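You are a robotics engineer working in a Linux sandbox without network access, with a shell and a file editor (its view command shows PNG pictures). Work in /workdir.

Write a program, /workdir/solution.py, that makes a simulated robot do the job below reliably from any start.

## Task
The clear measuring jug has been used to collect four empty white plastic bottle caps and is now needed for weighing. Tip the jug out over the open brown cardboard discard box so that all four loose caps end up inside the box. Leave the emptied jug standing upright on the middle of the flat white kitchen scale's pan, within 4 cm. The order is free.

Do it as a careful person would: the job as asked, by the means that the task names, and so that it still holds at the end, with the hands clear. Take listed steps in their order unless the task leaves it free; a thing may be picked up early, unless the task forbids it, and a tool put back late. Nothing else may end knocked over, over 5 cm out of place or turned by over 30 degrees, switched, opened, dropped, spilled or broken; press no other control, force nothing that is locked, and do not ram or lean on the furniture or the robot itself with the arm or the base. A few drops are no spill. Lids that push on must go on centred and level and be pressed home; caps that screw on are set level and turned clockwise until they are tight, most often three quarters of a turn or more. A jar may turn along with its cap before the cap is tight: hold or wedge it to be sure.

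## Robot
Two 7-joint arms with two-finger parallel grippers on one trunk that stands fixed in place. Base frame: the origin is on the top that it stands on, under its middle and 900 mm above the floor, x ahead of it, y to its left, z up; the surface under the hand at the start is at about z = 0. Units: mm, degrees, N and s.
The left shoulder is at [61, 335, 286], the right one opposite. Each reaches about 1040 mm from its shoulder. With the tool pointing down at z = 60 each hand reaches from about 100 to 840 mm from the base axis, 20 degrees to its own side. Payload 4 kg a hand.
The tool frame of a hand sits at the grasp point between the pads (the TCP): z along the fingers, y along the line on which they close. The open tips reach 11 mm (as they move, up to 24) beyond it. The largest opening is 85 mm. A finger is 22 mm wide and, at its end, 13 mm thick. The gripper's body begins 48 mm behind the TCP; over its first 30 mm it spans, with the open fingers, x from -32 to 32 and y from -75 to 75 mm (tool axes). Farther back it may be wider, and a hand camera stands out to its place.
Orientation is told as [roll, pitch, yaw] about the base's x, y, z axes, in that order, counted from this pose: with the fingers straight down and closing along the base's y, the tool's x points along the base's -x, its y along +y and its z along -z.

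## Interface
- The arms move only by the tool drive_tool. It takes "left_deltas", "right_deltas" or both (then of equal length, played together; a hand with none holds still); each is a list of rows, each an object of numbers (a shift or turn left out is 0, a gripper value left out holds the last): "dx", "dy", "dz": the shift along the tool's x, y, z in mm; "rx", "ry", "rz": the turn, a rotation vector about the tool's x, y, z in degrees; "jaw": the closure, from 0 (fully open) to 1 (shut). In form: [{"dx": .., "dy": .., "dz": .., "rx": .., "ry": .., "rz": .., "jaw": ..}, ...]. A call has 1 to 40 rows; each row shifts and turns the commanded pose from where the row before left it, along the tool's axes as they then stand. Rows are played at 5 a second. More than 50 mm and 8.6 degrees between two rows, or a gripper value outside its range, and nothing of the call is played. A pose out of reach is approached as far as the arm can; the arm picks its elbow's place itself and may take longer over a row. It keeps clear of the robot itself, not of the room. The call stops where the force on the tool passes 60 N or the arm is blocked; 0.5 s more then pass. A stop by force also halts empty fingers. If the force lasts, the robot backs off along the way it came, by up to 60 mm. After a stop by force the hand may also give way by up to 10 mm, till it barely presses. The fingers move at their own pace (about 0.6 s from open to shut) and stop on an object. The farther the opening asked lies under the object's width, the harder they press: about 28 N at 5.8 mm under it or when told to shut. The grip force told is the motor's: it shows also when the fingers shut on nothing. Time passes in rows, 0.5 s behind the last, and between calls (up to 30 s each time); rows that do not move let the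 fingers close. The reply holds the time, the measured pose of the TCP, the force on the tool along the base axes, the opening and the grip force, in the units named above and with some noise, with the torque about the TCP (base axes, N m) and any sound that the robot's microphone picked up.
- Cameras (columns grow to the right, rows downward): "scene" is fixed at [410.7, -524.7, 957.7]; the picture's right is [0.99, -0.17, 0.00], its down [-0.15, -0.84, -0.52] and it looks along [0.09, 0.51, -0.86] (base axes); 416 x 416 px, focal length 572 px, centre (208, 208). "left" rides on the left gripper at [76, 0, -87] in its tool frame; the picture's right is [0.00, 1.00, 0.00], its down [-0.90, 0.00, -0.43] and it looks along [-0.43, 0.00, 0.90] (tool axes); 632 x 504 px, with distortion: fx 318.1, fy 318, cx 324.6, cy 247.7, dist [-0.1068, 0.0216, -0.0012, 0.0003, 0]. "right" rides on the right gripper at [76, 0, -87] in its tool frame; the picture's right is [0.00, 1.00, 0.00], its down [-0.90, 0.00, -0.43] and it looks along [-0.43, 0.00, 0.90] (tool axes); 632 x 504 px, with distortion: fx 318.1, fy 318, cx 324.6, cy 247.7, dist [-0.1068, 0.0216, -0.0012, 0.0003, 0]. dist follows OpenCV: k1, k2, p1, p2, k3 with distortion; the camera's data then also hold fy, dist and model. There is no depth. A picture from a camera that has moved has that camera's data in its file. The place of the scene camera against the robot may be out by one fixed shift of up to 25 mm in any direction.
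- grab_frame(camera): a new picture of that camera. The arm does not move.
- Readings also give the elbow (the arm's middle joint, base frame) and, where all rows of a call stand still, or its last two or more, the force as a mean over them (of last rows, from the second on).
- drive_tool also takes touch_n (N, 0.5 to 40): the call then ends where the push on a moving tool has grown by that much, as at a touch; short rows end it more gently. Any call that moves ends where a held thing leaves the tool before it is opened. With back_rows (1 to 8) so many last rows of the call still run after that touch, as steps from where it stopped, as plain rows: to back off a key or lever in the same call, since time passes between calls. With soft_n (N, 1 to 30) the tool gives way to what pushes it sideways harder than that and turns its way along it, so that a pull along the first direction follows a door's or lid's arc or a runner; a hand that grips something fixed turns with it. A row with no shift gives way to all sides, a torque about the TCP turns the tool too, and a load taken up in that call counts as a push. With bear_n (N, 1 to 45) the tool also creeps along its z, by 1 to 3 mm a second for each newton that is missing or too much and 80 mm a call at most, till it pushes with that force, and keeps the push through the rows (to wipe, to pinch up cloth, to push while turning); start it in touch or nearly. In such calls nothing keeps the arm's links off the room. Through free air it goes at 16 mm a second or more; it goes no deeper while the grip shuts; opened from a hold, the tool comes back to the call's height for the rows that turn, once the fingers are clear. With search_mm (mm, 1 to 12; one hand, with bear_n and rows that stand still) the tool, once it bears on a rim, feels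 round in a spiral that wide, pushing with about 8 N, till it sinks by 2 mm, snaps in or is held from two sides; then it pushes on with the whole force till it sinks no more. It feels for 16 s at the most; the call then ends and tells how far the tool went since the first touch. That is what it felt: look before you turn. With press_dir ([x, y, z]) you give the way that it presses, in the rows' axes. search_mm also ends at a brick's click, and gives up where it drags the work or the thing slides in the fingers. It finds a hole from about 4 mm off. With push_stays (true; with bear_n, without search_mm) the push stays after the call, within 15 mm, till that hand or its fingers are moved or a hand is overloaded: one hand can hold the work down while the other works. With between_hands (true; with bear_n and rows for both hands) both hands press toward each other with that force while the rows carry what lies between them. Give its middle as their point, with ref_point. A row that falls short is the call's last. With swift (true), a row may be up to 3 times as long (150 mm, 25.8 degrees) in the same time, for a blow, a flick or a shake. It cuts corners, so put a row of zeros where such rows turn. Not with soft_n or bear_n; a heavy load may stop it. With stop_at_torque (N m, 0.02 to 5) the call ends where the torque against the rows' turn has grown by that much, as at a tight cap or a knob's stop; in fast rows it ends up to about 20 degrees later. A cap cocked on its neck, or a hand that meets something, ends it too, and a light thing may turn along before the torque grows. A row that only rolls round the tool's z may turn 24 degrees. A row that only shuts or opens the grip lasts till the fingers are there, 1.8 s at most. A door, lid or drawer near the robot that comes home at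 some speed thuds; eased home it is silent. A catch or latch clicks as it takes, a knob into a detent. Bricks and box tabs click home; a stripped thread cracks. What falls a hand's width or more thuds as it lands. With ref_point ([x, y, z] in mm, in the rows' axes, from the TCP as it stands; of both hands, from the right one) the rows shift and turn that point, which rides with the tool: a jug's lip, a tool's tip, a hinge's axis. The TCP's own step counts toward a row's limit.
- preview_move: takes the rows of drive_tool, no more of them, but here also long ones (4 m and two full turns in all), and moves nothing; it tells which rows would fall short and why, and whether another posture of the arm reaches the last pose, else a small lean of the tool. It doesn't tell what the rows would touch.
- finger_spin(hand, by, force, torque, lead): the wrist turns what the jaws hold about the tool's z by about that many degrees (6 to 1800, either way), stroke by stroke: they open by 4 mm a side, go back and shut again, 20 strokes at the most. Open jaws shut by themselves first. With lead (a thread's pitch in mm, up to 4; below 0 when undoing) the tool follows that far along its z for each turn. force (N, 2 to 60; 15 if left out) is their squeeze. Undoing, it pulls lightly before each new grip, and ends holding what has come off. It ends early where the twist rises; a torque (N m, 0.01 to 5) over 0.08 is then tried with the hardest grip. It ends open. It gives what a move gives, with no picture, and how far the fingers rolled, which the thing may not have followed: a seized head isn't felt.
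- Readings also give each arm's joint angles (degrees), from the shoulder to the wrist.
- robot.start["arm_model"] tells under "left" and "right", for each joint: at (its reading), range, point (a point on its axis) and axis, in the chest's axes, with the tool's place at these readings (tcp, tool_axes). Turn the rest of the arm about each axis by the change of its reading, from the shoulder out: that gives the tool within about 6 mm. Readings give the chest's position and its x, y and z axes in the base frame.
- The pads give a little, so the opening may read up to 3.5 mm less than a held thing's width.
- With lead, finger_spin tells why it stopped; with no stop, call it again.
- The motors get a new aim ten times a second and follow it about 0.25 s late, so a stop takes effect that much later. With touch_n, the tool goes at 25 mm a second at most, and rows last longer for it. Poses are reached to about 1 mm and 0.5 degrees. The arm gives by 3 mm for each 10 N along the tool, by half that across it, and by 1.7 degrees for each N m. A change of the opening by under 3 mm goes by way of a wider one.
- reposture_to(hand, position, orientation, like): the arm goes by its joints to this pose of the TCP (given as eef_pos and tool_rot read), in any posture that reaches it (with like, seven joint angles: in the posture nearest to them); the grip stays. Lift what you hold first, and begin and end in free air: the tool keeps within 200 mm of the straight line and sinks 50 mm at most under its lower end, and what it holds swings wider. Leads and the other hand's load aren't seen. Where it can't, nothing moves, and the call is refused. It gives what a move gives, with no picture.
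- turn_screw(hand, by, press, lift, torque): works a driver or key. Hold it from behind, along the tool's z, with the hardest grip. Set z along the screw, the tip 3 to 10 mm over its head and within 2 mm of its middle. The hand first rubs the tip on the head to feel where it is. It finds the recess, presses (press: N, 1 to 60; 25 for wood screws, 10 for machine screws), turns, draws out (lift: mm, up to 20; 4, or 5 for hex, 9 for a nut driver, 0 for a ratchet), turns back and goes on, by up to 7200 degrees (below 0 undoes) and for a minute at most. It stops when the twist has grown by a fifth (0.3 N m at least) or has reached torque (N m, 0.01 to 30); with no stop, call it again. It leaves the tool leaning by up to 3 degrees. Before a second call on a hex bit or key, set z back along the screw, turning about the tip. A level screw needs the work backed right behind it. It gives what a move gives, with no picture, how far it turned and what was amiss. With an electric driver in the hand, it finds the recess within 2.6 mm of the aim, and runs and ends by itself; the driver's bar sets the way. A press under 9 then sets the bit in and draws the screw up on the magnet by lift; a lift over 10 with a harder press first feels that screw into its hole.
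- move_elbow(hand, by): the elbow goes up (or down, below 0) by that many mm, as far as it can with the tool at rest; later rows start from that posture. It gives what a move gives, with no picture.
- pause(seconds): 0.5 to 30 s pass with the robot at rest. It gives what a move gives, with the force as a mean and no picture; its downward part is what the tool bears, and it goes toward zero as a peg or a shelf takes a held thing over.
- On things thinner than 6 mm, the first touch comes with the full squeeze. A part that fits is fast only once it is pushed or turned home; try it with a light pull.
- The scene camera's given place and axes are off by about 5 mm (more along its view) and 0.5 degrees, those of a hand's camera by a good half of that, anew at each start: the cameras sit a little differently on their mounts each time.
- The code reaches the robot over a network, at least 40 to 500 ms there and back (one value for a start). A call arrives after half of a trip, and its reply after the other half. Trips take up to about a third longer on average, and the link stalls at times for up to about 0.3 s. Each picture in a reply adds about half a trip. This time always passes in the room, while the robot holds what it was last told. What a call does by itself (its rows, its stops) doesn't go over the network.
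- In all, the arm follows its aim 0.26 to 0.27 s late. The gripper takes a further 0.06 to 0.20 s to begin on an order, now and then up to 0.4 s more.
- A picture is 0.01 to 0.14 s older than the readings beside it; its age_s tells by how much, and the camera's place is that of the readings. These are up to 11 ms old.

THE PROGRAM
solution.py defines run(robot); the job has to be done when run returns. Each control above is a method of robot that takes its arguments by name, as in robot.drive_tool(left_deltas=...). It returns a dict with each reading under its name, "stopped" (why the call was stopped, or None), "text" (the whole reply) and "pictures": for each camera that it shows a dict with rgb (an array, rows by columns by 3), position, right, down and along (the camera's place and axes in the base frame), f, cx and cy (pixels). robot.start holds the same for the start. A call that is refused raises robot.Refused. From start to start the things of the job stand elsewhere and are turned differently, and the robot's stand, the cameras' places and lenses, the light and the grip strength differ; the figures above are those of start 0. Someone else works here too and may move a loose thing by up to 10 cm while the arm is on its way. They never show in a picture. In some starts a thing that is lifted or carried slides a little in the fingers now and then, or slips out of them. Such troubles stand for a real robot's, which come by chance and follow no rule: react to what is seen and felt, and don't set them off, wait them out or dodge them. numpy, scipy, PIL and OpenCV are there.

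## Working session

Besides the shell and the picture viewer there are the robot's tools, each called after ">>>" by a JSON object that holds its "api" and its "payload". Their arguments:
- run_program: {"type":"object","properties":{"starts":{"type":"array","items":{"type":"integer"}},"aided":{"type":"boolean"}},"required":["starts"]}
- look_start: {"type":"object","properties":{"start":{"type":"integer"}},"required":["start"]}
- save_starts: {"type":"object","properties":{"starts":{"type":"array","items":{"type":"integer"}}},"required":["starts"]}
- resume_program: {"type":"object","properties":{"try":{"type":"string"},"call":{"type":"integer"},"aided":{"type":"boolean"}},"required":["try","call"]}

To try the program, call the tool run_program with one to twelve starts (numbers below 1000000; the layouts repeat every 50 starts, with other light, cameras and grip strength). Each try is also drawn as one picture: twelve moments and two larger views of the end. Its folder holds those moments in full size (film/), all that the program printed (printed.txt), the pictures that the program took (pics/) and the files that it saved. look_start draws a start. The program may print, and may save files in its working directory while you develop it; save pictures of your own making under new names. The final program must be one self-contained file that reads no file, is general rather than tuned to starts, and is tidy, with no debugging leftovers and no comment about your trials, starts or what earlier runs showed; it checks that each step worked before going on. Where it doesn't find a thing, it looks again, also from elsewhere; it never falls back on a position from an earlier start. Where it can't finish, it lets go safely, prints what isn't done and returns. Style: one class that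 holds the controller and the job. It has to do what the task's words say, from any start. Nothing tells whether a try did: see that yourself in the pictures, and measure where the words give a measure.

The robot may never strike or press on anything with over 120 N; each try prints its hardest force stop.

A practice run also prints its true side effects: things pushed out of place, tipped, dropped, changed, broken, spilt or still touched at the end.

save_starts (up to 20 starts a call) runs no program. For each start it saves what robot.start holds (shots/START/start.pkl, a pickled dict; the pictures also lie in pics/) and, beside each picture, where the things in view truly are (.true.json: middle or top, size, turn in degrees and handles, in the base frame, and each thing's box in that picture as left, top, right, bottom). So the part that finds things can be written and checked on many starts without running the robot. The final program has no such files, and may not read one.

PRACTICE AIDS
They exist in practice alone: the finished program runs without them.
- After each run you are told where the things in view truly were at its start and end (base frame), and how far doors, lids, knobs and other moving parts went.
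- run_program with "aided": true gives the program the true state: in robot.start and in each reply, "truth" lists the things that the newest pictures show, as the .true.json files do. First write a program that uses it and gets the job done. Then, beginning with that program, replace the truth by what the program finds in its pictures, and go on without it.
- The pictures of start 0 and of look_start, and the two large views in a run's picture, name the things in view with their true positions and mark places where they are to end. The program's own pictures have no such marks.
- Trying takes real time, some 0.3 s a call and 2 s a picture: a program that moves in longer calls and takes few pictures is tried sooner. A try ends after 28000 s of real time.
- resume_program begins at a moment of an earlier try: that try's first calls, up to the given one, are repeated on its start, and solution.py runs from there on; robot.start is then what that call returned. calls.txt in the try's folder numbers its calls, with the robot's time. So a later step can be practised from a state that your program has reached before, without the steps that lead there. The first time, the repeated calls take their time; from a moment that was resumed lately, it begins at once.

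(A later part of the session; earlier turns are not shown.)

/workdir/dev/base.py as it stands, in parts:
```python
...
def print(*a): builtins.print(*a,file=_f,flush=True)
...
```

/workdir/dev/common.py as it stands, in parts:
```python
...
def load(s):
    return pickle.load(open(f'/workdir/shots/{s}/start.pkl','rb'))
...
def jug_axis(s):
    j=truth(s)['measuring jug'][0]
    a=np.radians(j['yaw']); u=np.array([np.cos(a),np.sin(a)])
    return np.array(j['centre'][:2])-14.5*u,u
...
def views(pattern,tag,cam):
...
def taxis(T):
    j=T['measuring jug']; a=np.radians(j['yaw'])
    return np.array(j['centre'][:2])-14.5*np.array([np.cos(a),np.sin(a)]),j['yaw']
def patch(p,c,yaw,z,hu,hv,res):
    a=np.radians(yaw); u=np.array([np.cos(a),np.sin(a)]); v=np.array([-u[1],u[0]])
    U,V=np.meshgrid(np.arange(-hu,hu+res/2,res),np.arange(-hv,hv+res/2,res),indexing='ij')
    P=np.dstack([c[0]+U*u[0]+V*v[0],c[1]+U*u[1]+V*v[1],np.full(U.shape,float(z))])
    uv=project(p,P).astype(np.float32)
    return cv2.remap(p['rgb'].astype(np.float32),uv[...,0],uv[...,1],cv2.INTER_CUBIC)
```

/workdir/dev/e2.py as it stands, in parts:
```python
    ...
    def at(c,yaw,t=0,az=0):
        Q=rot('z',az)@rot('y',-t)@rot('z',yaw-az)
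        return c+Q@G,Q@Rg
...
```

View /workdir/dev/z.png

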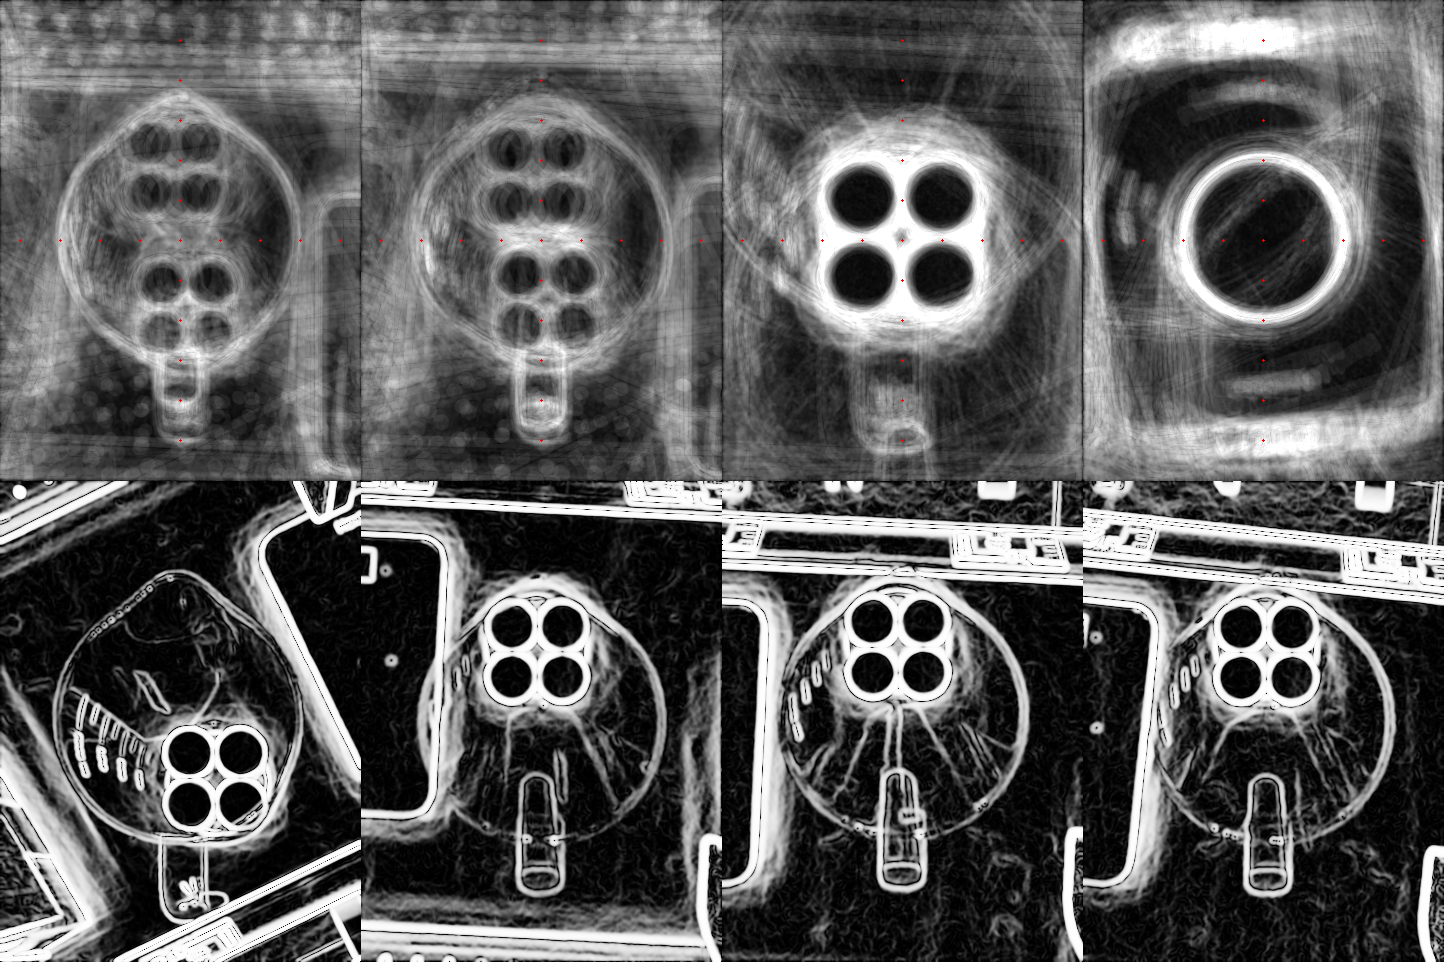

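```bash
cd /workdir; ls; ls dev; cat dev/base.py; cat dev/e2.py
```

```text
dev
pics
runs
shots
solution.py
start0
base.py
common.py
e1.py
e2.py
g1.py
inh.py
kin.py
m0.png
m2.png
m4.png
m6.png
p1.py
trace.txt
view.py
z.png
import numpy as np, cv2, pickle
from scipy.spatial.transform import Rotation as Rot
np.set_printoptions(precision=1,suppress=True,linewidth=200)
DOWN=np.diag([-1.,1,-1])
def rot(ax,a): return Rot.from_euler(ax,a,degrees=True).as_matrix()
def unit(a): return np.array([np.cos(np.radians(a)),np.sin(np.radians(a)),0.])
import builtins
_f=open('trace.txt','w')
def print(*a): builtins.print(*a,file=_f,flush=True)
def say(*a): builtins.print(*a); print(*a)
class Base:
    def __init__(s,robot):
        s.robot=robot; s.state=robot.start; s.log=[]; s.truth={}
        s.note(robot.start,'start')
    def note(s,r,tag):
        s.state=r
        for t in (r.get('truth') or []): 
            if t['name']!='bottle cap': s.truth[t['name']]=t
        s.log.append((tag,r))
        return r
    def pose(s,h):
        return np.array(s.state[h+'_eef_pos']),rot('xyz',s.state[h+'_tool_rot'])@DOWN
    def show(s,tag,h='right'):
        r=s.state
        ex=[l[:150] for l in r['text'].split('\n') if not l.startswith(('left_','right_','chest','time_s','left joints','right joints','stops so'))]
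        print(tag,'t',r['time_s'],np.round(r[h+'_eef_pos']).astype(int).tolist(),'Fz',r[h+'_contact_force'][2],'w',r[h+'_width'],r[h+'_grasp_force'],'q',np.round(r[h+'_joint angles']).astype(int).tolist(),'el',np.round(r[h+'_elbow']).astype(int).tolist(),*ex)
    def rows(s,h,poses,jaw=None):
        p,R=s.pose(h); out=[]
        for p1,R1 in poses:
            d=R.T@(p1-p); w=Rot.from_matrix(R.T@R1).as_rotvec(degrees=True)
            row=dict(zip(('dx','dy','dz','rx','ry','rz'),map(float,np.r_[d,w])))
            if jaw is not None: row['jaw']=jaw
            out.append(row); p,R=p1,R1
        return out
    def follow(s,h,f,step=35,turn=7,jaw=None,tag='',**kw):
        S=np.linspace(0,1,101); P=[f(x) for x in S]
        c=[max(np.linalg.norm(b[0]-a[0])/step,np.degrees(Rot.from_matrix(a[1].T@b[1]).magnitude())/turn,1e-6) for a,b in zip(P,P[1:])]
        c=np.r_[0,np.cumsum(c)]; n=max(1,int(np.ceil(c[-1])))
        poses=[f(x) for x in np.interp(np.linspace(0,c[-1],n+1)[1:],c,S)]
        rows=s.rows(h,poses,jaw)
        for i in range(0,n,40):
            s.note(s.robot.drive_tool(**{h+'_deltas':rows[i:i+40]},**kw),tag)
            if s.state['stopped']:
                if 'touch_n' not in kw: say('STOP',tag,s.state['stopped'][:200])
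                break
        p,R=s.pose(h)
        s.show(tag,h); e=np.linalg.norm(p-poses[-1][0]); a=np.degrees(Rot.from_matrix(R.T@poses[-1][1]).magnitude())
        if e>5 or a>2: print('     ERR',p-poses[-1][0],round(a,1))
    def move(s,h,p1,R1=None,**kw):
        p,R=s.pose(h); R1=R if R1 is None else R1; p1=np.array(p1,float)
        w=Rot.from_matrix(R1@R.T).as_rotvec()
        s.follow(h,lambda x:(p+(p1-p)*x,Rot.from_rotvec(w*x).as_matrix()@R),**kw)
    def jaw(s,h,j,n=1):
        s.note(s.robot.drive_tool(**{h+'_deltas':[{'jaw':j}]*n}),'jaw'); s.show('jaw',h)
    def grab(s,c,tag=''):
        r=s.robot.grab_frame(camera=c); s.log.append((tag,r))
        for t in (r.get('truth') or []):
            if t['name']!='bottle cap': s.truth[t['name']]=t
        return r
    def aim(s,cam,target,up):
        """tool pose that puts the camera at cam looking at target, image up toward up"""
        a=np.array(target,float)-cam; a/=np.linalg.norm(a)
        d=-np.array(up,float); d-=a*(d@a); d/=np.linalg.norm(d)
        C=np.stack([np.cross(d,a),d,a],1)
        T=np.array([[0,1,0],[-.9023,0,-.4311],[-.4311,0,.9023]]).T
        R=C@T.T
        return np.array(cam)-R@[76,0,-87],R
    def save(s): pickle.dump(s.log,open('log.pkl','wb'))
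def run(robot):
    b=Base(robot)
    try: job(b)
    finally: b.save()
def job(b):
    robot=b.robot
    last={}
    def look(c,tag):
        r=b.grab(c,tag)
        for n in ('measuring jug','delivery carton','kitchen scale pan'):
            t=b.truth[n]; v=np.array(t.get('centre',t.get('top')))
            if n=='measuring jug' and held[0]:
                p,R=b.pose('right'); seen=any(x['name']==n for x in r['truth'])
                print('   INHAND',tag,R.T@(v-p),t['tilt'],t['yaw'],'' if seen else 'unseen')
            elif n in last and np.linalg.norm(v-last[n][0])>3: say('   MOVED',tag,n,last[n],v,t['yaw'])
            last[n]=(v,t['yaw'])
    def axis():
        j=b.truth['measuring jug']; ax=np.array(j['centre'])-14.5*unit(j['yaw']); ax[2]=0
        return ax
    def lost():
        if b.state['right_width']<1.5 or 'left the' in (b.state['stopped'] or ''):
            say('   LOST'); look('right','lost'); b.note(robot.pause(seconds=2),'p'); b.show('after'); held[0]=False
            look('left','lost'); look('scene','lost'); say(b.truth['measuring jug']); return True
    held=[False]
    for n in ('measuring jug','delivery carton','kitchen scale pan'):
        t=b.truth[n]; last[n]=(np.array(t.get('centre',t.get('top'))),t['yaw'])
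    p,R=b.aim(np.array([400,400,680.]),[330,270,100],[1,0,0])
    b.note(robot.reposture_to(hand='left',position=p.tolist(),orientation=Rot.from_matrix(R@DOWN).as_euler('xyz',degrees=True).tolist(),like=[-28,0,0,60,-20,105,20]),'park'); b.show('park','left')
    look('left','park')
    for k in range(4):
        ax=axis()
        b.move('right',ax+[-15,-10,270],DOWN,tag='above'); look('right','above')
        if np.linalg.norm(axis()-ax)>10: continue
        Rg=rot('x',4)@DOWN
        g=ax+[0,-57,122]
        b.move('right',g-70*Rg[:,2],Rg,jaw=0.4,tag='pre'); look('right','pre')
        if np.linalg.norm(axis()-ax)<5: break
    b.move('right',g,Rg,step=15,tag='down'); look('right','down')
    b.jaw('right',1.0); print(b.state['right_torque']); held[0]=True
    look('right','shut')
    b.move('right',g+[0,0,30],Rg,step=10,tag='lift')
    if lost(): return
    look('right','lift')
    # jug frame: origin at the middle of the mouth; grip toward -y
    G=np.array([0,-57,-23.])
    def at(c,yaw,t=0,az=0):
        Q=rot('z',az)@rot('y',-t)@rot('z',yaw-az)
        return c+Q@G,Q@Rg
    c0=ax+[0,0,175]; c1=np.array([400,-40,335.])
    b.follow('right',lambda x:at(c0+(c1-c0)*np.array([x*x,x**4,x]),0),tag='up')
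    if lost(): return
    look('right','up')
    az=85; Y=az-270
    b.follow('right',lambda x:at(c1,Y*x),tag='yaw')
    if lost(): return
    look('right','yaw'); look('left','yaw')
    box=last['delivery carton'][0]; h=unit(az)
    def mouth(t):
        lip=np.array([box[0],box[1],200+max(0,40+145*np.cos(np.radians(t)))])+35*h
        return lip+rot('z',az)@rot('y',-t)@[60,0,0]
    b.follow('right',lambda x:at(c1,Y,75*x,az),tag='t75')
    if lost(): return
    look('right','t75'); look('left','t75')
    box=last['delivery carton'][0]
    b.follow('right',lambda x:at(c1+(mouth(75)-c1)*x,Y,75,az),tag='go')
    if lost(): return
    look('left','go')
    box=last['delivery carton'][0]
    b.follow('right',lambda x:at(mouth(75+17*x),Y,75+17*x,az),tag='t92')
    if lost(): return
    b.follow('right',lambda x:at(mouth(92+30*x),Y,92+30*x,az),turn=2,tag='t122')
    if lost(): return
    look('right','poured');look('left','poured')
    b.follow('right',lambda x:at(mouth(122-42*x),Y,122-42*x,az),tag='back')
    if lost(): return
    b.follow('right',lambda x:at(mouth(80)+(c1-mouth(80))*x,Y,80,az),tag='ret')
    if lost(): return
    pan=last['kitchen scale pan'][0]
    c2=pan+[0,40,320]
    b.follow('right',lambda x:at(c1+(c2-c1)*x*x,Y,80-80*x,az),tag='toscale')
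    if lost(): return
    look('right','toscale')
    pan=last['kitchen scale pan'][0]
    b.move('right',*at(pan+[0,0,145+25],Y),tag='over')
    if lost(): return
    look('right','over')
    b.move('right',*at(pan+[0,0,145-10],Y),step=4,touch_n=3,tag='set')
    look('right','set')
    b.jaw('right',0.45); held[0]=False
    p,R=b.pose('right')
    b.move('right',p-90*R[:,2],R,tag='away')
    look('right','away')
    b.move('left',*b.aim(np.array([box[0],box[1],480.]),[box[0]-60,box[1],0],[1,0,0])); b.show('check','left'); look('left','check')
    print('CAPS',[t['centre'] for t in b.log[-1][1]['truth'] if t['name']=='bottle cap' and t['centre'][2]<150],'box',box)
```

```bash
cd /workdir; cat dev/common.py; cat dev/view.py; cat dev/g1.py; ls runs 2>/dev/null | head -50; cat shots/0/*scene*.true.json 2>/dev/null | head -100; ls shots/0 shots/0/pics; nproc; free -g
```

```text
import pickle, json, numpy as np, cv2
def load(s):
    return pickle.load(open(f'/workdir/shots/{s}/start.pkl','rb'))
def truth(s):
    out={}
    for c in ('left','right','scene'):
        for t in json.load(open(f'/workdir/shots/{s}/pics/000_{c}.true.json'))['things']:
            out.setdefault(t['name'],[])
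            t={k:v for k,v in t.items() if k!='box'}
            if t not in out[t['name']]: out[t['name']].append(t)
    return out
def project(p, X):
    X=np.asarray(X,float)
    d=X-np.asarray(p['position'])
    x=d@np.asarray(p['right']); y=d@np.asarray(p['down']); z=d@np.asarray(p['along'])
    x=x/z; y=y/z
    if 'dist' in p:
        k1,k2,p1,p2,k3=p['dist']
        r2=x*x+y*y
        k=1+k1*r2+k2*r2*r2+k3*r2**3
        x,y=x*k+2*p1*x*y+p2*(r2+2*x*x), y*k+p1*(r2+2*y*y)+2*p2*x*y
    return np.stack([p['cx']+p['f']*x, p['cy']+p.get('fy',p['f'])*y],-1)
def stretch(im,lo=1,hi=99):
    a,b=np.percentile(im,[lo,hi])
    return np.clip((im.astype(float)-a)/(b-a)*255,0,255).astype(np.uint8)
def ortho(p,z,x0=200,x1=760,y0=-450,y1=600,res=1.0):
    xs=np.arange(x0,x1,res); ys=np.arange(y0,y1,res)
    X,Y=np.meshgrid(xs,ys,indexing='ij')
    uv=project(p,np.stack([X,Y,np.full_like(X,z)],-1)).astype(np.float32)
    return cv2.remap(p['rgb'],uv[...,0],uv[...,1],cv2.INTER_LINEAR)
def jug_axis(s):
    j=truth(s)['measuring jug'][0]
    a=np.radians(j['yaw']); u=np.array([np.cos(a),np.sin(a)])
    return np.array(j['centre'][:2])-14.5*u,u
import glob
def views(pattern,tag,cam):
    out=[]
    for d in sorted(sum([glob.glob(f'/workdir/runs/{p}_*') for p in pattern.split(',')],[])):
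        L=pickle.load(open(d+'/log.pkl','rb')); T={}
        for t,r in L:
            for x in (r.get('truth') or []):
                if x['name']!='bottle cap': T[x['name']]=x
            if t==tag and cam in (r.get('pictures') or {}): out.append((d.split('/')[-1],r['pictures'][cam],dict(T,caps=[x for x in r.get('truth') or [] if x['name']=='bottle cap' and x['centre'][2]<170])))
    return out
def taxis(T):
    j=T['measuring jug']; a=np.radians(j['yaw'])
    return np.array(j['centre'][:2])-14.5*np.array([np.cos(a),np.sin(a)]),j['yaw']
def patch(p,c,yaw,z,hu,hv,res):
    a=np.radians(yaw); u=np.array([np.cos(a),np.sin(a)]); v=np.array([-u[1],u[0]])
    U,V=np.meshgrid(np.arange(-hu,hu+res/2,res),np.arange(-hv,hv+res/2,res),indexing='ij')
    P=np.dstack([c[0]+U*u[0]+V*v[0],c[1]+U*u[1]+V*v[1],np.full(U.shape,float(z))])
    uv=project(p,P).astype(np.float32)
    return cv2.remap(p['rgb'].astype(np.float32),uv[...,0],uv[...,1],cv2.INTER_CUBIC)
import sys
from common import *
L=pickle.load(open(f'../runs/{sys.argv[1]}/log.pkl','rb'))
ims=[]
for want in sys.argv[2:]:
    t,c=want.split(':')
    for tag,r in L:
        if tag==t and c in (r.get('pictures') or {}):
            im=stretch(r['pictures'][c]['rgb'],0.5,99.8); im=cv2.resize(im,(474,378),interpolation=cv2.INTER_AREA)
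            cv2.putText(im,want,(3,14),0,0.5,(255,0,0),1); ims.append(im)
while len(ims)%3: ims.append(ims[0]*0)
cv2.imwrite('z.png',np.vstack([np.hstack(ims[i:i+3]) for i in range(0,len(ims),3)])[:,:,::-1])
from common import *
def grad(im):
    g=cv2.GaussianBlur(np.log(np.maximum(im.mean(2),0)+8),(0,0),1.5)
    m=np.hypot(cv2.Sobel(g,cv2.CV_32F,1,0),cv2.Sobel(g,cv2.CV_32F,0,1))
    e=2.5*np.median(m)
    return m*m/(m*m+e*e)
tiles=[]
V=views('005,006','above','right'); A=views('005,006','away','right')
for S,z,z0 in ((V,145,0),(V,130,0),(V,20.5,0),(A,2,18)):
    acc=[]
    for n,p,T in S:
        c,y=taxis(T); acc.append(grad(patch(p,c,y,z+z0,120,90,0.5)))
    t=(np.clip(np.mean(acc,0)*1.3,0,1)*255).astype(np.uint8); t=cv2.cvtColor(t,cv2.COLOR_GRAY2BGR)
    for r in range(-100,101,20): cv2.circle(t,(180,240+2*r),1,(0,0,255),-1); cv2.circle(t,(180+2*r,240),1,(0,0,255),-1)
    tiles.append(t)
row2=[]
for k in (0,3,7,12):
    n,p,T=V[k]; c,y=taxis(T); row2.append(cv2.cvtColor((grad(patch(p,c,y,140,120,90,0.5))*255).astype(np.uint8),cv2.COLOR_GRAY2BGR))
cv2.imwrite('z.png',np.vstack([np.hstack(tiles),np.hstack(row2)]))
003_start0
004_start1
004_start2
004_start3
004_start4
004_start5
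004_start6
005_start11
005_start13
005_start16
005_start3
005_start30
005_start39
005_start7
005_start9
006_start10
006_start12
006_start14
006_start15
006_start17
006_start18
006_start19
006_start20
006_start21
006_start22
006_start23
006_start8
shots/0:
pics
start.pkl

shots/0/pics:
000_left.json
000_left.png
000_left.true.json
000_right.json
000_right.png
000_right.true.json
000_scene.json
000_scene.png
000_scene.true.json
2
               total        used        free      shared  buff/cache   available
Mem:               3           0           3           0           0           3
Swap:              0           0           0
```

```bash
cd /workdir/dev; python view.py 005_start3 park:left above:right pre:right yaw:left go:left poured:left poured:right toscale:right over:right set:right away:right check:left; cat ../shots/0/pics/000_left.true.json
```

```text
{"time_s": 0.0, "things": [{"name": "measuring jug", "centre": [557.0, -64.0, 73.0], "size": [173.0, 120.0, 145.0], "yaw": -171.0, "tilt": 0, "foot_top_z": [0.0, 145.0], "handles": [[477.0, -77.0, 80.0]], "box": [129, 243, 231, 360]}, {"name": "delivery carton", "centre": [369.0, 186.0, 75.0], "size": [288.0, 207.0, 150.0], "yaw": -92.0, "tilt": 0, "foot_top_z": [0.0, 150.0], "box": [228, 97, 479, 274]}, {"name": "kitchen scale pan", "top": [448.0, -255.0, 18.0], "size": [146.0, 140.0], "yaw": -90.0}, {"name": "bottle cap", "centre": [587.0, -40.0, 12.0], "size": [39.0, 39.0, 16.0], "yaw": -79.0, "tilt": 0, "foot_top_z": [4.0, 21.0], "box": [203, 284, 227, 306]}, {"name": "bottle cap", "centre": [593.0, -78.0, 12.0], "size": [39.0, 39.0, 16.0], "yaw": -83.0, "tilt": 0, "foot_top_z": [4.0, 21.0], "box": [184, 286, 204, 294]}, {"name": "bottle cap", "centre": [548.0, -46.0, 12.0], "size": [39.0, 39.0, 16.0], "yaw":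 -83.0, "tilt": 0, "foot_top_z": [4.0, 21.0], "box": [195, 264, 220, 288]}, {"name": "bottle cap", "centre": [555.0, -84.0, 12.0], "size": [39.0, 39.0, 16.0], "yaw": -80.0, "tilt": 0, "foot_top_z": [4.0, 21.0], "box": [175, 268, 198, 291]}, {"name": "bottle cap", "centre": [445.0, 425.0, 196.0], "size": [40.0, 40.0, 18.0], "yaw": -80.0, "tilt": 0, "foot_top_z": [188.0, 205.0], "box": [537, 260, 579, 298]}, {"name": "bottle cap", "centre": [444.0, -403.0, 190.0], "size": [31.0, 31.0, 16.0], "yaw": -93.0, "tilt": 0, "foot_top_z": [183.0, 198.0]}, {"name": "bottle cap", "centre": [524.0, 428.0, 196.0], "size": [40.0, 40.0, 18.0], "yaw": -110.0, "tilt": 0, "foot_top_z": [188.0, 205.0], "box": [520, 315, 559, 350]}, {"name": "bottle cap", "centre": [515.0, -397.0, 190.0], "size": [31.0, 31.0, 16.0], "yaw": -90.0, "tilt": 0, "foot_top_z": [183.0, 198.0]}, {"name": "bottle cap", "centre": [440.0, 512.0, 196.0], "size": [40.0, 40.0, 18.0], "yaw": -95.0, "tilt": 0, "foot_top_z": [188.0, 205.0], "box": [603, 255, 647, 292]}, {"name": "mint water bottle", "centre": [445.0, 425.0, 101.0], "size": [77.0, 77.0, 202.0], "yaw": -80.0, "tilt": 0, "foot_top_z": [0.0, 202.0], "box": [462, 198, 564, 287]}, {"name": "bottle cap", "centre": [604.0, 432.0, 196.0], "size": [40.0, 40.0, 18.0], "yaw": -60.0, "tilt": 0, "foot_top_z": [188.0, 205.0], "box": [518, 363, 542, 383]}, {"name": "clear ticket flap", "centre": [233.0, 45.0, -3.0], "handles": [[250.0, 550.0, 28.0]], "moves": "turns", "axis": [0.0, -1.0, 0.0], "pivot": [174.0, 0.0, 0.0], "now": -0.0, "shut_open": [0.0, 105.0], "box": [-7, 42, 657, 131]}, {"name": "bottle cap", "centre": [442.0, -502.0, 190.0], "size": [31.0, 31.0, 16.0], "yaw": -92.0, "tilt": 0, "foot_top_z": [183.0, 198.0]}]}
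```

View /workdir/dev/z.png

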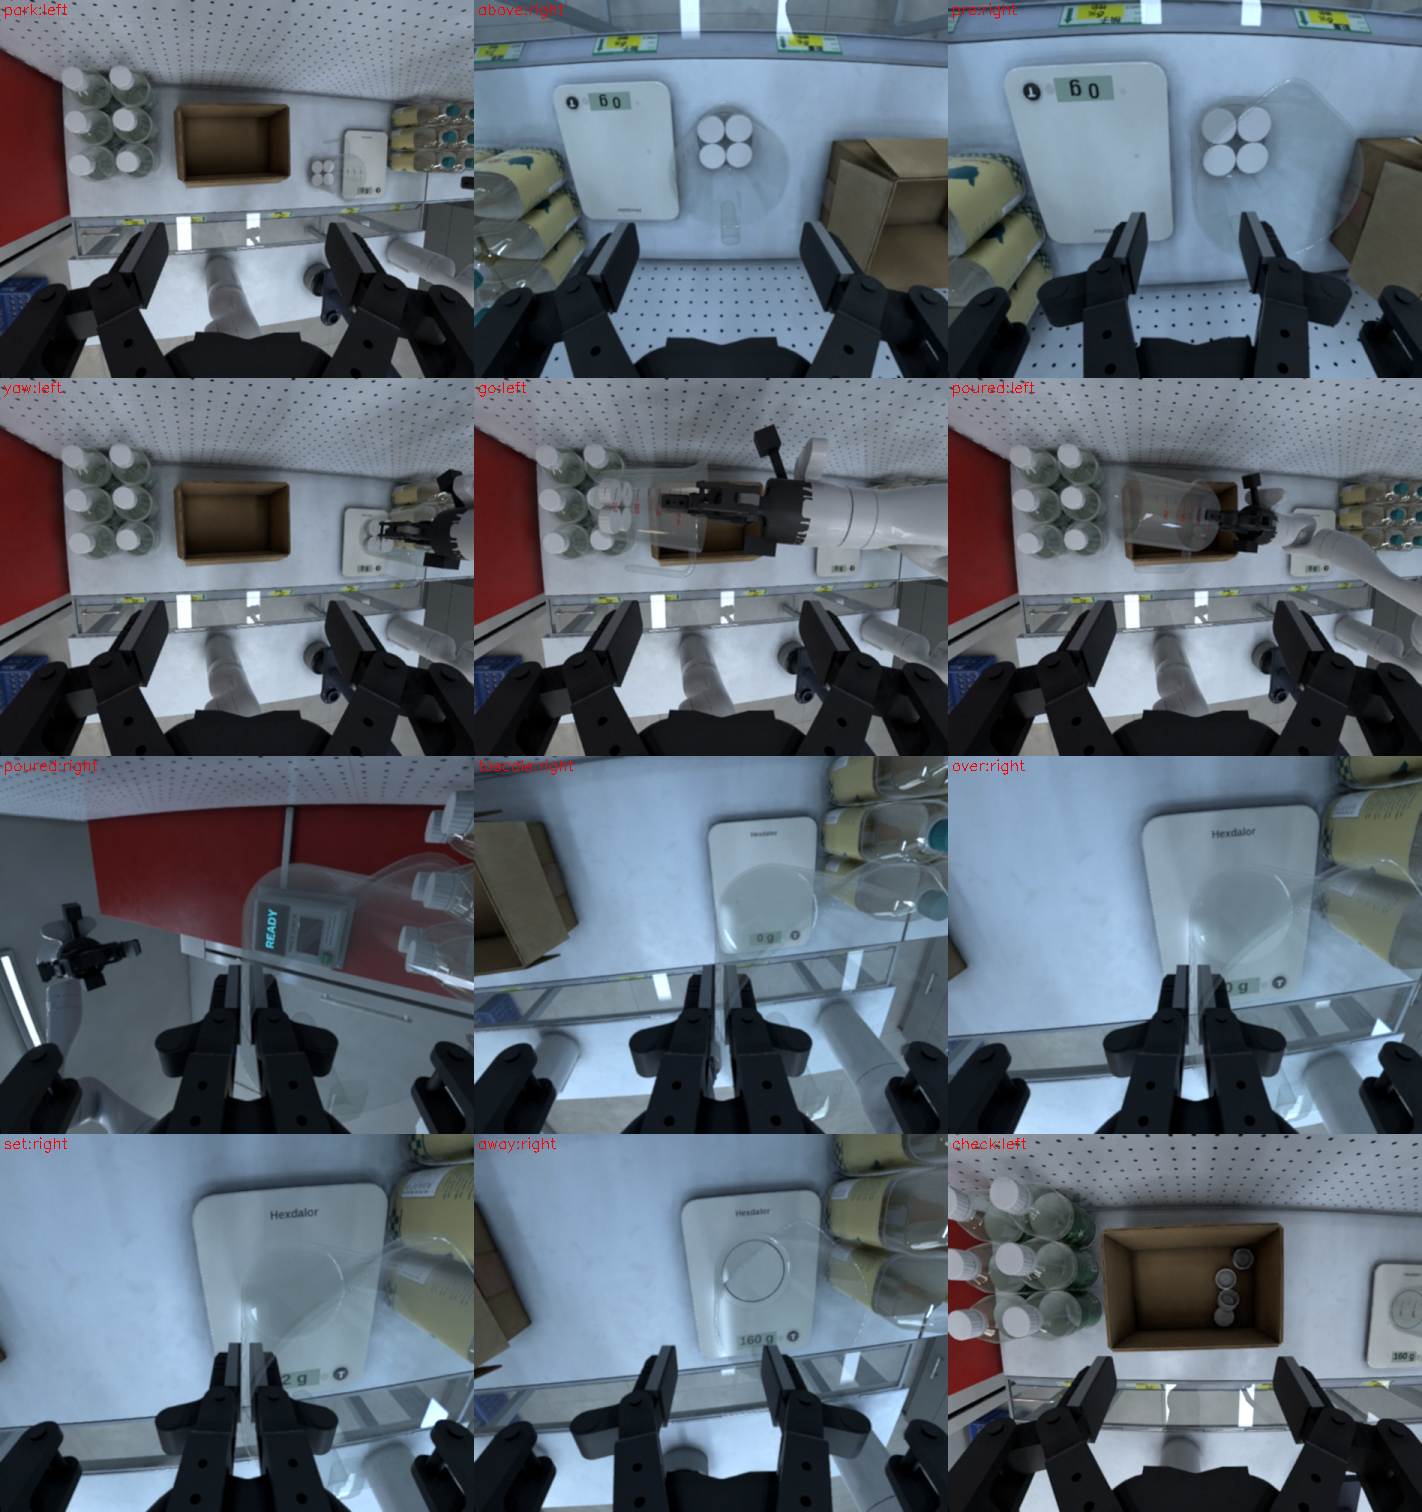

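```bash
cd /workdir/dev; cat > per.py <<'EOF'
import numpy as np, cv2
from scipy import fft
def project(pic, points):
    d = np.asarray(points, np.float32) - np.float32(pic['position'])
    depth = np.maximum(d @ np.float32(pic['along']), 1.0)
    x, y = d @ np.float32(pic['right']) / depth, d @ np.float32(pic['down']) / depth
    k1, k2, p1, p2, k3 = pic.get('dist', (0,) * 5)
    r2 = np.minimum(x * x + y * y, 4.0)
    k = 1 + r2 * (k1 + r2 * (k2 + r2 * k3))
    u = x * k + 2 * p1 * x * y + p2 * (r2 + 2 * x * x)
    v = y * k + 2 * p2 * x * y + p1 * (r2 + 2 * y * y)
    return np.float32(pic['cx'] + pic['f'] * u), np.float32(pic['cy'] + pic.get('fy', pic['f']) * v)
def top_view(pic, image, xs, ys, z):
    u, v = project(pic, np.stack(np.broadcast_arrays(xs[:, None], ys[None, :], z), -1))
    seen = (u > 1) & (v > 1) & (u < image.shape[1] - 2) & (v < image.shape[0] - 2)
    return cv2.remap(image, u, v, cv2.INTER_CUBIC, borderMode=cv2.BORDER_REPLICATE), seen
def edges(pic, xs, ys, z, blur):
    grey = np.log(pic['rgb'].astype(np.float32).mean(2) + 8)
    view, seen = top_view(pic, grey, xs, ys, z)
    if not seen.any(): return np.zeros(view.shape,np.complex64)
    view = cv2.GaussianBlur(view, (0, 0), blur)
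    g = cv2.Sobel(view, cv2.CV_32F, 0, 1) + 1j * cv2.Sobel(view, cv2.CV_32F, 1, 0)
    noise = 2.5 * np.median(np.abs(g[seen])) + 1e-4
    return (seen * g / np.hypot(np.abs(g), noise)).astype(np.complex64)
def arc(r, centre=0j, lo=0, hi=360):
    n = np.exp(1j * np.radians(np.linspace(lo, hi, int(np.radians(hi - lo) * r), endpoint=False)))
    return np.stack([centre + r * n, -n])
def line(a, b):
    p = np.linspace(a, b, int(abs(b - a)))
    return np.stack([p, np.full(p.shape, 1j * (b - a) / abs(b - a))])
def cat(*p): return np.concatenate(p,1)
def match(pic, model, centre, reach, yaws, res, blur=1.2, full=False):
    """model: list of (z, power, weight, outline)"""
    size = max(np.abs(o[0]).max() for *_, o in model) + 2 * res
    inner = [int(r / res) for r in np.broadcast_to(reach, 2)]
    pad = int(size / res) + 1
    shape = [fft.next_fast_len(2 * (n + pad) + 1) for n in inner]
    xs, ys = [centre[k] + res * (np.arange(shape[k]) - inner[k] - pad) for k in (0, 1)]
    spectra = [fft.fft2(edges(pic, xs, ys, z, blur) ** power) for z, power, _, _ in model]
    best = (-1, None, None); maps=[]
    for yaw in yaws:
        turn = np.exp(1j * np.radians(yaw)); total = 0
        for (z, power, weight, (p, n)), s in zip(model, spectra):
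            kernel = np.zeros(shape, np.complex64); q = p * turn / res
            np.add.at(kernel, (np.round(q.real).astype(int), np.round(q.imag).astype(int)), (n * turn) ** power * weight / len(p))
            total = total + s * np.conj(fft.fft2(kernel))
        score = fft.ifft2(total).real[pad:pad + 2 * inner[0] + 1, pad:pad + 2 * inner[1] + 1]
        if full: maps.append(score)
        i, j = np.unravel_index(score.argmax(), score.shape)
        if score[i, j] > best[0]: best = (float(score[i, j]), np.array([xs[pad + i], ys[pad + j]]), float(yaw))
    if full: return best,np.array(maps),xs[pad:pad+2*inner[0]+1],ys[pad:pad+2*inner[1]+1]
    return best
def second(maps,xs,ys,c,r):
    m=maps.max(0); d=np.hypot(xs[:,None]-c[0],ys[None]-c[1]); return m[d>r].max()
def caps(r=19.3,s=19.5,z=20.5,lo=-135,hi=135):
    return [(z,1,1,cat(*[arc(r,s*np.sqrt(2)*np.exp(1j*np.radians(a)),a+lo,a+hi) for a in (45,135,225,315)]))]
EOF
cat > t1.py <<'EOF'
from common import *
import per, time
np.set_printoptions(precision=2,suppress=True,linewidth=200)
def test(name,S,model,centre,reach,yaws,res,blur):
    out=[];t=time.time()
    for n,p,c in S:
        b,m,xs,ys=per.match(p,model,c if centre is None else centre,reach,yaws,res,blur,True)
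        out.append([b[0],per.second(m,xs,ys,c,55),*(b[1]-c)])
    o=np.array(out); e=np.hypot(o[:,2],o[:,3]); ok=e<15
    print(name,'ok',ok.sum(),'/',len(o),'score',np.percentile(o[ok,0],[0,10,50]),'second',np.percentile(o[:,1],[50,90,100]),'err',np.percentile(e[ok],[50,90,100]),'bias',o[ok,2:].mean(0),'t %.2f'%((time.time()-t)/len(o)),[(S[i][0],o[i,0].round(2)) for i in np.where(~ok)[0]])
if __name__=='__main__':
    SR=[(s,load(s)['pictures']['right'],jug_axis(s)[0]) for s in range(40)]
    SL=[(n,p,taxis(T)[0]) for n,p,T in views('005,006','park','left')]
    SA=[(n,p,taxis(T)[0]) for n,p,T in views('005,006','above','right')]
    for lo in (90,135,180):
      for r in (18.5,19.5):
        M=per.caps(r=r,lo=-lo,hi=lo); print(lo,r)
        test('startR',SR,M,(480,50),(270,480),range(0,90,10),2,1.0)
        test('park',SL,M,(480,50),(270,480),range(0,90,10),2,1.0)
        test('above',SA,M,(480,50),(270,480),range(0,90,10),2,1.0)
EOF
python t1.py
```

```text
90 18.5
startR ok 40 / 40 score [0.74 0.81 0.87] second [0.54 0.59 0.61] err [3.71 7.06 9.74] bias [-1.86 -0.92] t 0.09 []
park ok 20 / 20 score [0.75 0.78 0.83] second [0.58 0.62 0.7 ] err [4.62 7.03 8.08] bias [0.48 0.61] t 0.09 []
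above ok 20 / 20 score [0.9  0.92 0.94] second [0.57 0.59 0.65] err [3.62 5.7  6.6 ] bias [-1.72 -0.09] t 0.09 []
90 19.5
startR ok 40 / 40 score [0.76 0.8  0.86] second [0.55 0.59 0.63] err [3.64 7.06 8.81] bias [-1.61 -0.82] t 0.09 []
park ok 20 / 20 score [0.73 0.75 0.83] second [0.59 0.63 0.69] err [4.97 7.03 7.57] bias [0.68 1.01] t 0.09 []
above ok 20 / 20 score [0.88 0.91 0.93] second [0.58 0.6  0.64] err [3.32 5.08 6.6 ] bias [-1.52  0.01] t 0.09 []
135 18.5
startR ok 40 / 40 score [0.7  0.78 0.84] second [0.45 0.49 0.53] err [3.64 7.06 8.81] bias [-1.71 -0.77] t 0.09 []
park ok 20 / 20 score [0.7  0.74 0.8 ] second [0.44 0.48 0.5 ] err [4.42 7.03 7.57] bias [0.58 0.71] t 0.08 []
above ok 20 / 20 score [0.82 0.86 0.9 ] second [0.46 0.51 0.53] err [3.61 5.08 6.6 ] bias [-1.42 -0.09] t 0.09 []
135 19.5
startR ok 40 / 40 score [0.65 0.7  0.76] second [0.43 0.48 0.5 ] err [3.64 7.06 8.81] bias [-1.61 -0.87] t 0.09 []
park ok 20 / 20 score [0.62 0.66 0.73] second [0.44 0.47 0.48] err [4.71 6.5  7.16] bias [0.78 1.01] t 0.09 []
above ok 20 / 20 score [0.73 0.76 0.81] second [0.45 0.48 0.51] err [3.61 5.08 6.6 ] bias [-1.42  0.01] t 0.09 []
180 18.5
startR ok 40 / 40 score [0.7  0.77 0.83] second [0.44 0.48 0.53] err [3.64 7.06 8.81] bias [-1.66 -0.77] t 0.10 []
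park ok 20 / 20 score [0.71 0.74 0.8 ] second [0.39 0.43 0.45] err [4.71 6.5  7.16] bias [0.58 0.71] t 0.09 []
above ok 20 / 20 score [0.81 0.83 0.9 ] second [0.43 0.49 0.52] err [3.61 4.79 6.52] bias [-1.22 -0.09] t 0.09 []
180 19.5
startR ok 40 / 40 score [0.64 0.69 0.74] second [0.39 0.42 0.47] err [3.58 7.06 8.81] bias [-1.56 -0.82] t 0.09 []
park ok 20 / 20 score [0.63 0.66 0.7 ] second [0.34 0.36 0.4 ] err [4.42 6.5  7.16] bias [0.68 0.91] t 0.09 []
above ok 20 / 20 score [0.71 0.75 0.77] second [0.38 0.45 0.47] err [3.61 5.08 6.6 ] bias [-1.22  0.01] t 0.09 []
```

```bash
cd /workdir/dev; cat > t2.py <<'EOF'
from common import *
import per, time
from per import arc,line,cat
np.set_printoptions(precision=2,suppress=True,linewidth=200)
A=views('005,006','above','right'); P=views('005,006','pre','right'); W=views('005,006','away','right')
# radial profile of edge response per height, centred on the caps
for name,S in (('above',A),('pre',P)):
    C=[per.match(p,per.caps(r=18.5,lo=-180,hi=180),taxis(T)[0],15,range(0,90,3),1,1.2) for n,p,T in S]
    print(name,'caps err',np.array([c[1]-taxis(T)[0] for c,(n,p,T) in zip(C,S)]).T.round(0),'cap yaw-jug yaw',[(int(c[2]-taxis(T)[1]+45)%90-45) for c,(n,p,T) in zip(C,S)])
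    for z in (140,145,150):
        for r in (57,58,59,60,61):
            M=[(z,2,1,arc(r,0,-130,130))]
            o=np.array([[b[0],*(b[1]-c[1])] for b,c in [(per.match(p,M,c[1],12,[taxis(T)[1]],1,0.8),c) for c,(n,p,T) in zip(C,S)]])
            print(z,r,np.percentile(o[:,0],[0,10,50]),o[:,1:].mean(0),o[:,1:].std(0))
EOF
python t2.py
```

```text
above caps err [[-2.  2. -4. -2. -1.  1.  0. -7. -4. -2.  1. -5. -3. -2. -1.  2. -2. -4.  0.  4.]
 [ 0. -4. -1.  0. -1. -2.  1. -1.  1. -3.  3. -1.  3.  1.  2.  2.  0. -1. -3. -1.]] cap yaw-jug yaw [2, 1, 0, 0, 0, 0, 0, 0, 0, 1, 1, 0, 0, 0, -1, 0, 1, 0, 0, -2]
140 57 [0.22 0.23 0.35] [-3.1  -3.55] [5.77 4.82]
140 58 [0.2  0.25 0.38] [-2.5 -3.4] [5.34 4.52]
140 59 [0.23 0.25 0.38] [-0.35 -1.3 ] [3.8  2.93]
140 60 [0.27 0.29 0.4 ] [ 0.05 -1.4 ] [3.32 3.6 ]
140 61 [0.28 0.29 0.37] [ 1.35 -0.5 ] [2.22 2.91]
145 57 [0.21 0.24 0.38] [-4.2 -2.4] [4.09 4.1 ]
145 58 [0.26 0.27 0.4 ] [-2.25 -1.55] [3.43 3.01]
145 59 [0.28 0.29 0.38] [-1.55 -1.35] [3.04 3.15]
145 60 [0.25 0.27 0.36] [-0.55 -0.85] [2.62 2.85]
145 61 [0.19 0.24 0.36] [-0.2  -1.15] [2.29 2.78]
150 57 [0.27 0.28 0.39] [-4.3 -1.9] [3.33 3.36]
150 58 [0.27 0.29 0.37] [-3.95 -1.7 ] [2.71 3.44]
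150 59 [0.22 0.24 0.37] [-2.8 -1.2] [2.69 2.23]
150 60 [0.16 0.23 0.35] [-2.5 -1.4] [2.58 2.87]
150 61 [0.15 0.22 0.35] [-2.7 -0.6] [2.78 4.26]
pre caps err [[-2.  2. -4. -2. -2.  0.  0. -6. -4. -2.  1. -5. -3. -2. -1.  2. -2. -3.  1.  4.]
 [ 0. -4. -1.  0.  0. -2.  1.  0.  3. -3.  3. -1.  3.  0.  3.  2. -1. -1. -3. -2.]] cap yaw-jug yaw [2, 1, 0, 0, 0, 0, 0, 0, 0, 1, 1, 0, 0, 0, -1, 0, 1, 0, 0, 1]
140 57 [0.09 0.1  0.19] [-1.55  1.7 ] [6.33 6.33]
140 58 [0.12 0.13 0.2 ] [-0.05  2.3 ] [5.81 6.19]
140 59 [0.12 0.14 0.2 ] [1.95 3.35] [4.84 4.5 ]
140 60 [0.1  0.14 0.21] [1.25 4.2 ] [5.62 3.72]
140 61 [0.11 0.16 0.21] [3.15 4.25] [4.02 2.64]
145 57 [0.11 0.12 0.19] [-0.8   0.65] [4.09 4.33]
145 58 [0.1  0.13 0.2 ] [-0.35  1.55] [4.2  3.38]
145 59 [0.12 0.14 0.21] [0.05 1.4 ] [3.46 3.02]
145 60 [0.14 0.16 0.25] [0.75 0.6 ] [3.6  2.06]
145 61 [0.15 0.16 0.23] [0.25 0.3 ] [4.1  2.45]
150 57 [0.12 0.13 0.21] [-2.15 -1.5 ] [2.06 2.62]
150 58 [0.14 0.15 0.24] [-1.7  -1.75] [2.37 2.28]
150 59 [0.12 0.14 0.23] [-2.25 -2.05] [2.38 2.44]
150 60 [0.08 0.12 0.23] [-1.9  -3.15] [2.57 3.18]
150 61 [0.06 0.11 0.19] [-2.75 -2.95] [4.3  3.02]
```

```bash
cd /workdir/dev; cat > t3.py <<'EOF'
from common import *
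import per
A=views('005,006','above','right')
tiles=[]
for n,p,T in A:
    c,y=taxis(T); b=per.match(p,per.caps(r=18.5,lo=-180,hi=180),c,15,range(0,90,3),1,1.2)
    im=patch(p,b[1],y,135,125,95,0.8)
    g=np.log(np.maximum(im.mean(2),0)+8); g=cv2.GaussianBlur(g,(0,0),1)-cv2.GaussianBlur(g,(0,0),20)
    t=np.clip(128+g*900,0,255).astype(np.uint8); cv2.putText(t,n[9:]+' y%d'%y,(3,14),0,0.5,255,1); tiles.append(t)
cv2.imwrite('z.png',np.vstack([np.hstack(tiles[i:i+5]) for i in range(0,20,5)]))
EOF
python t3.py
```

```text
(no output)
```

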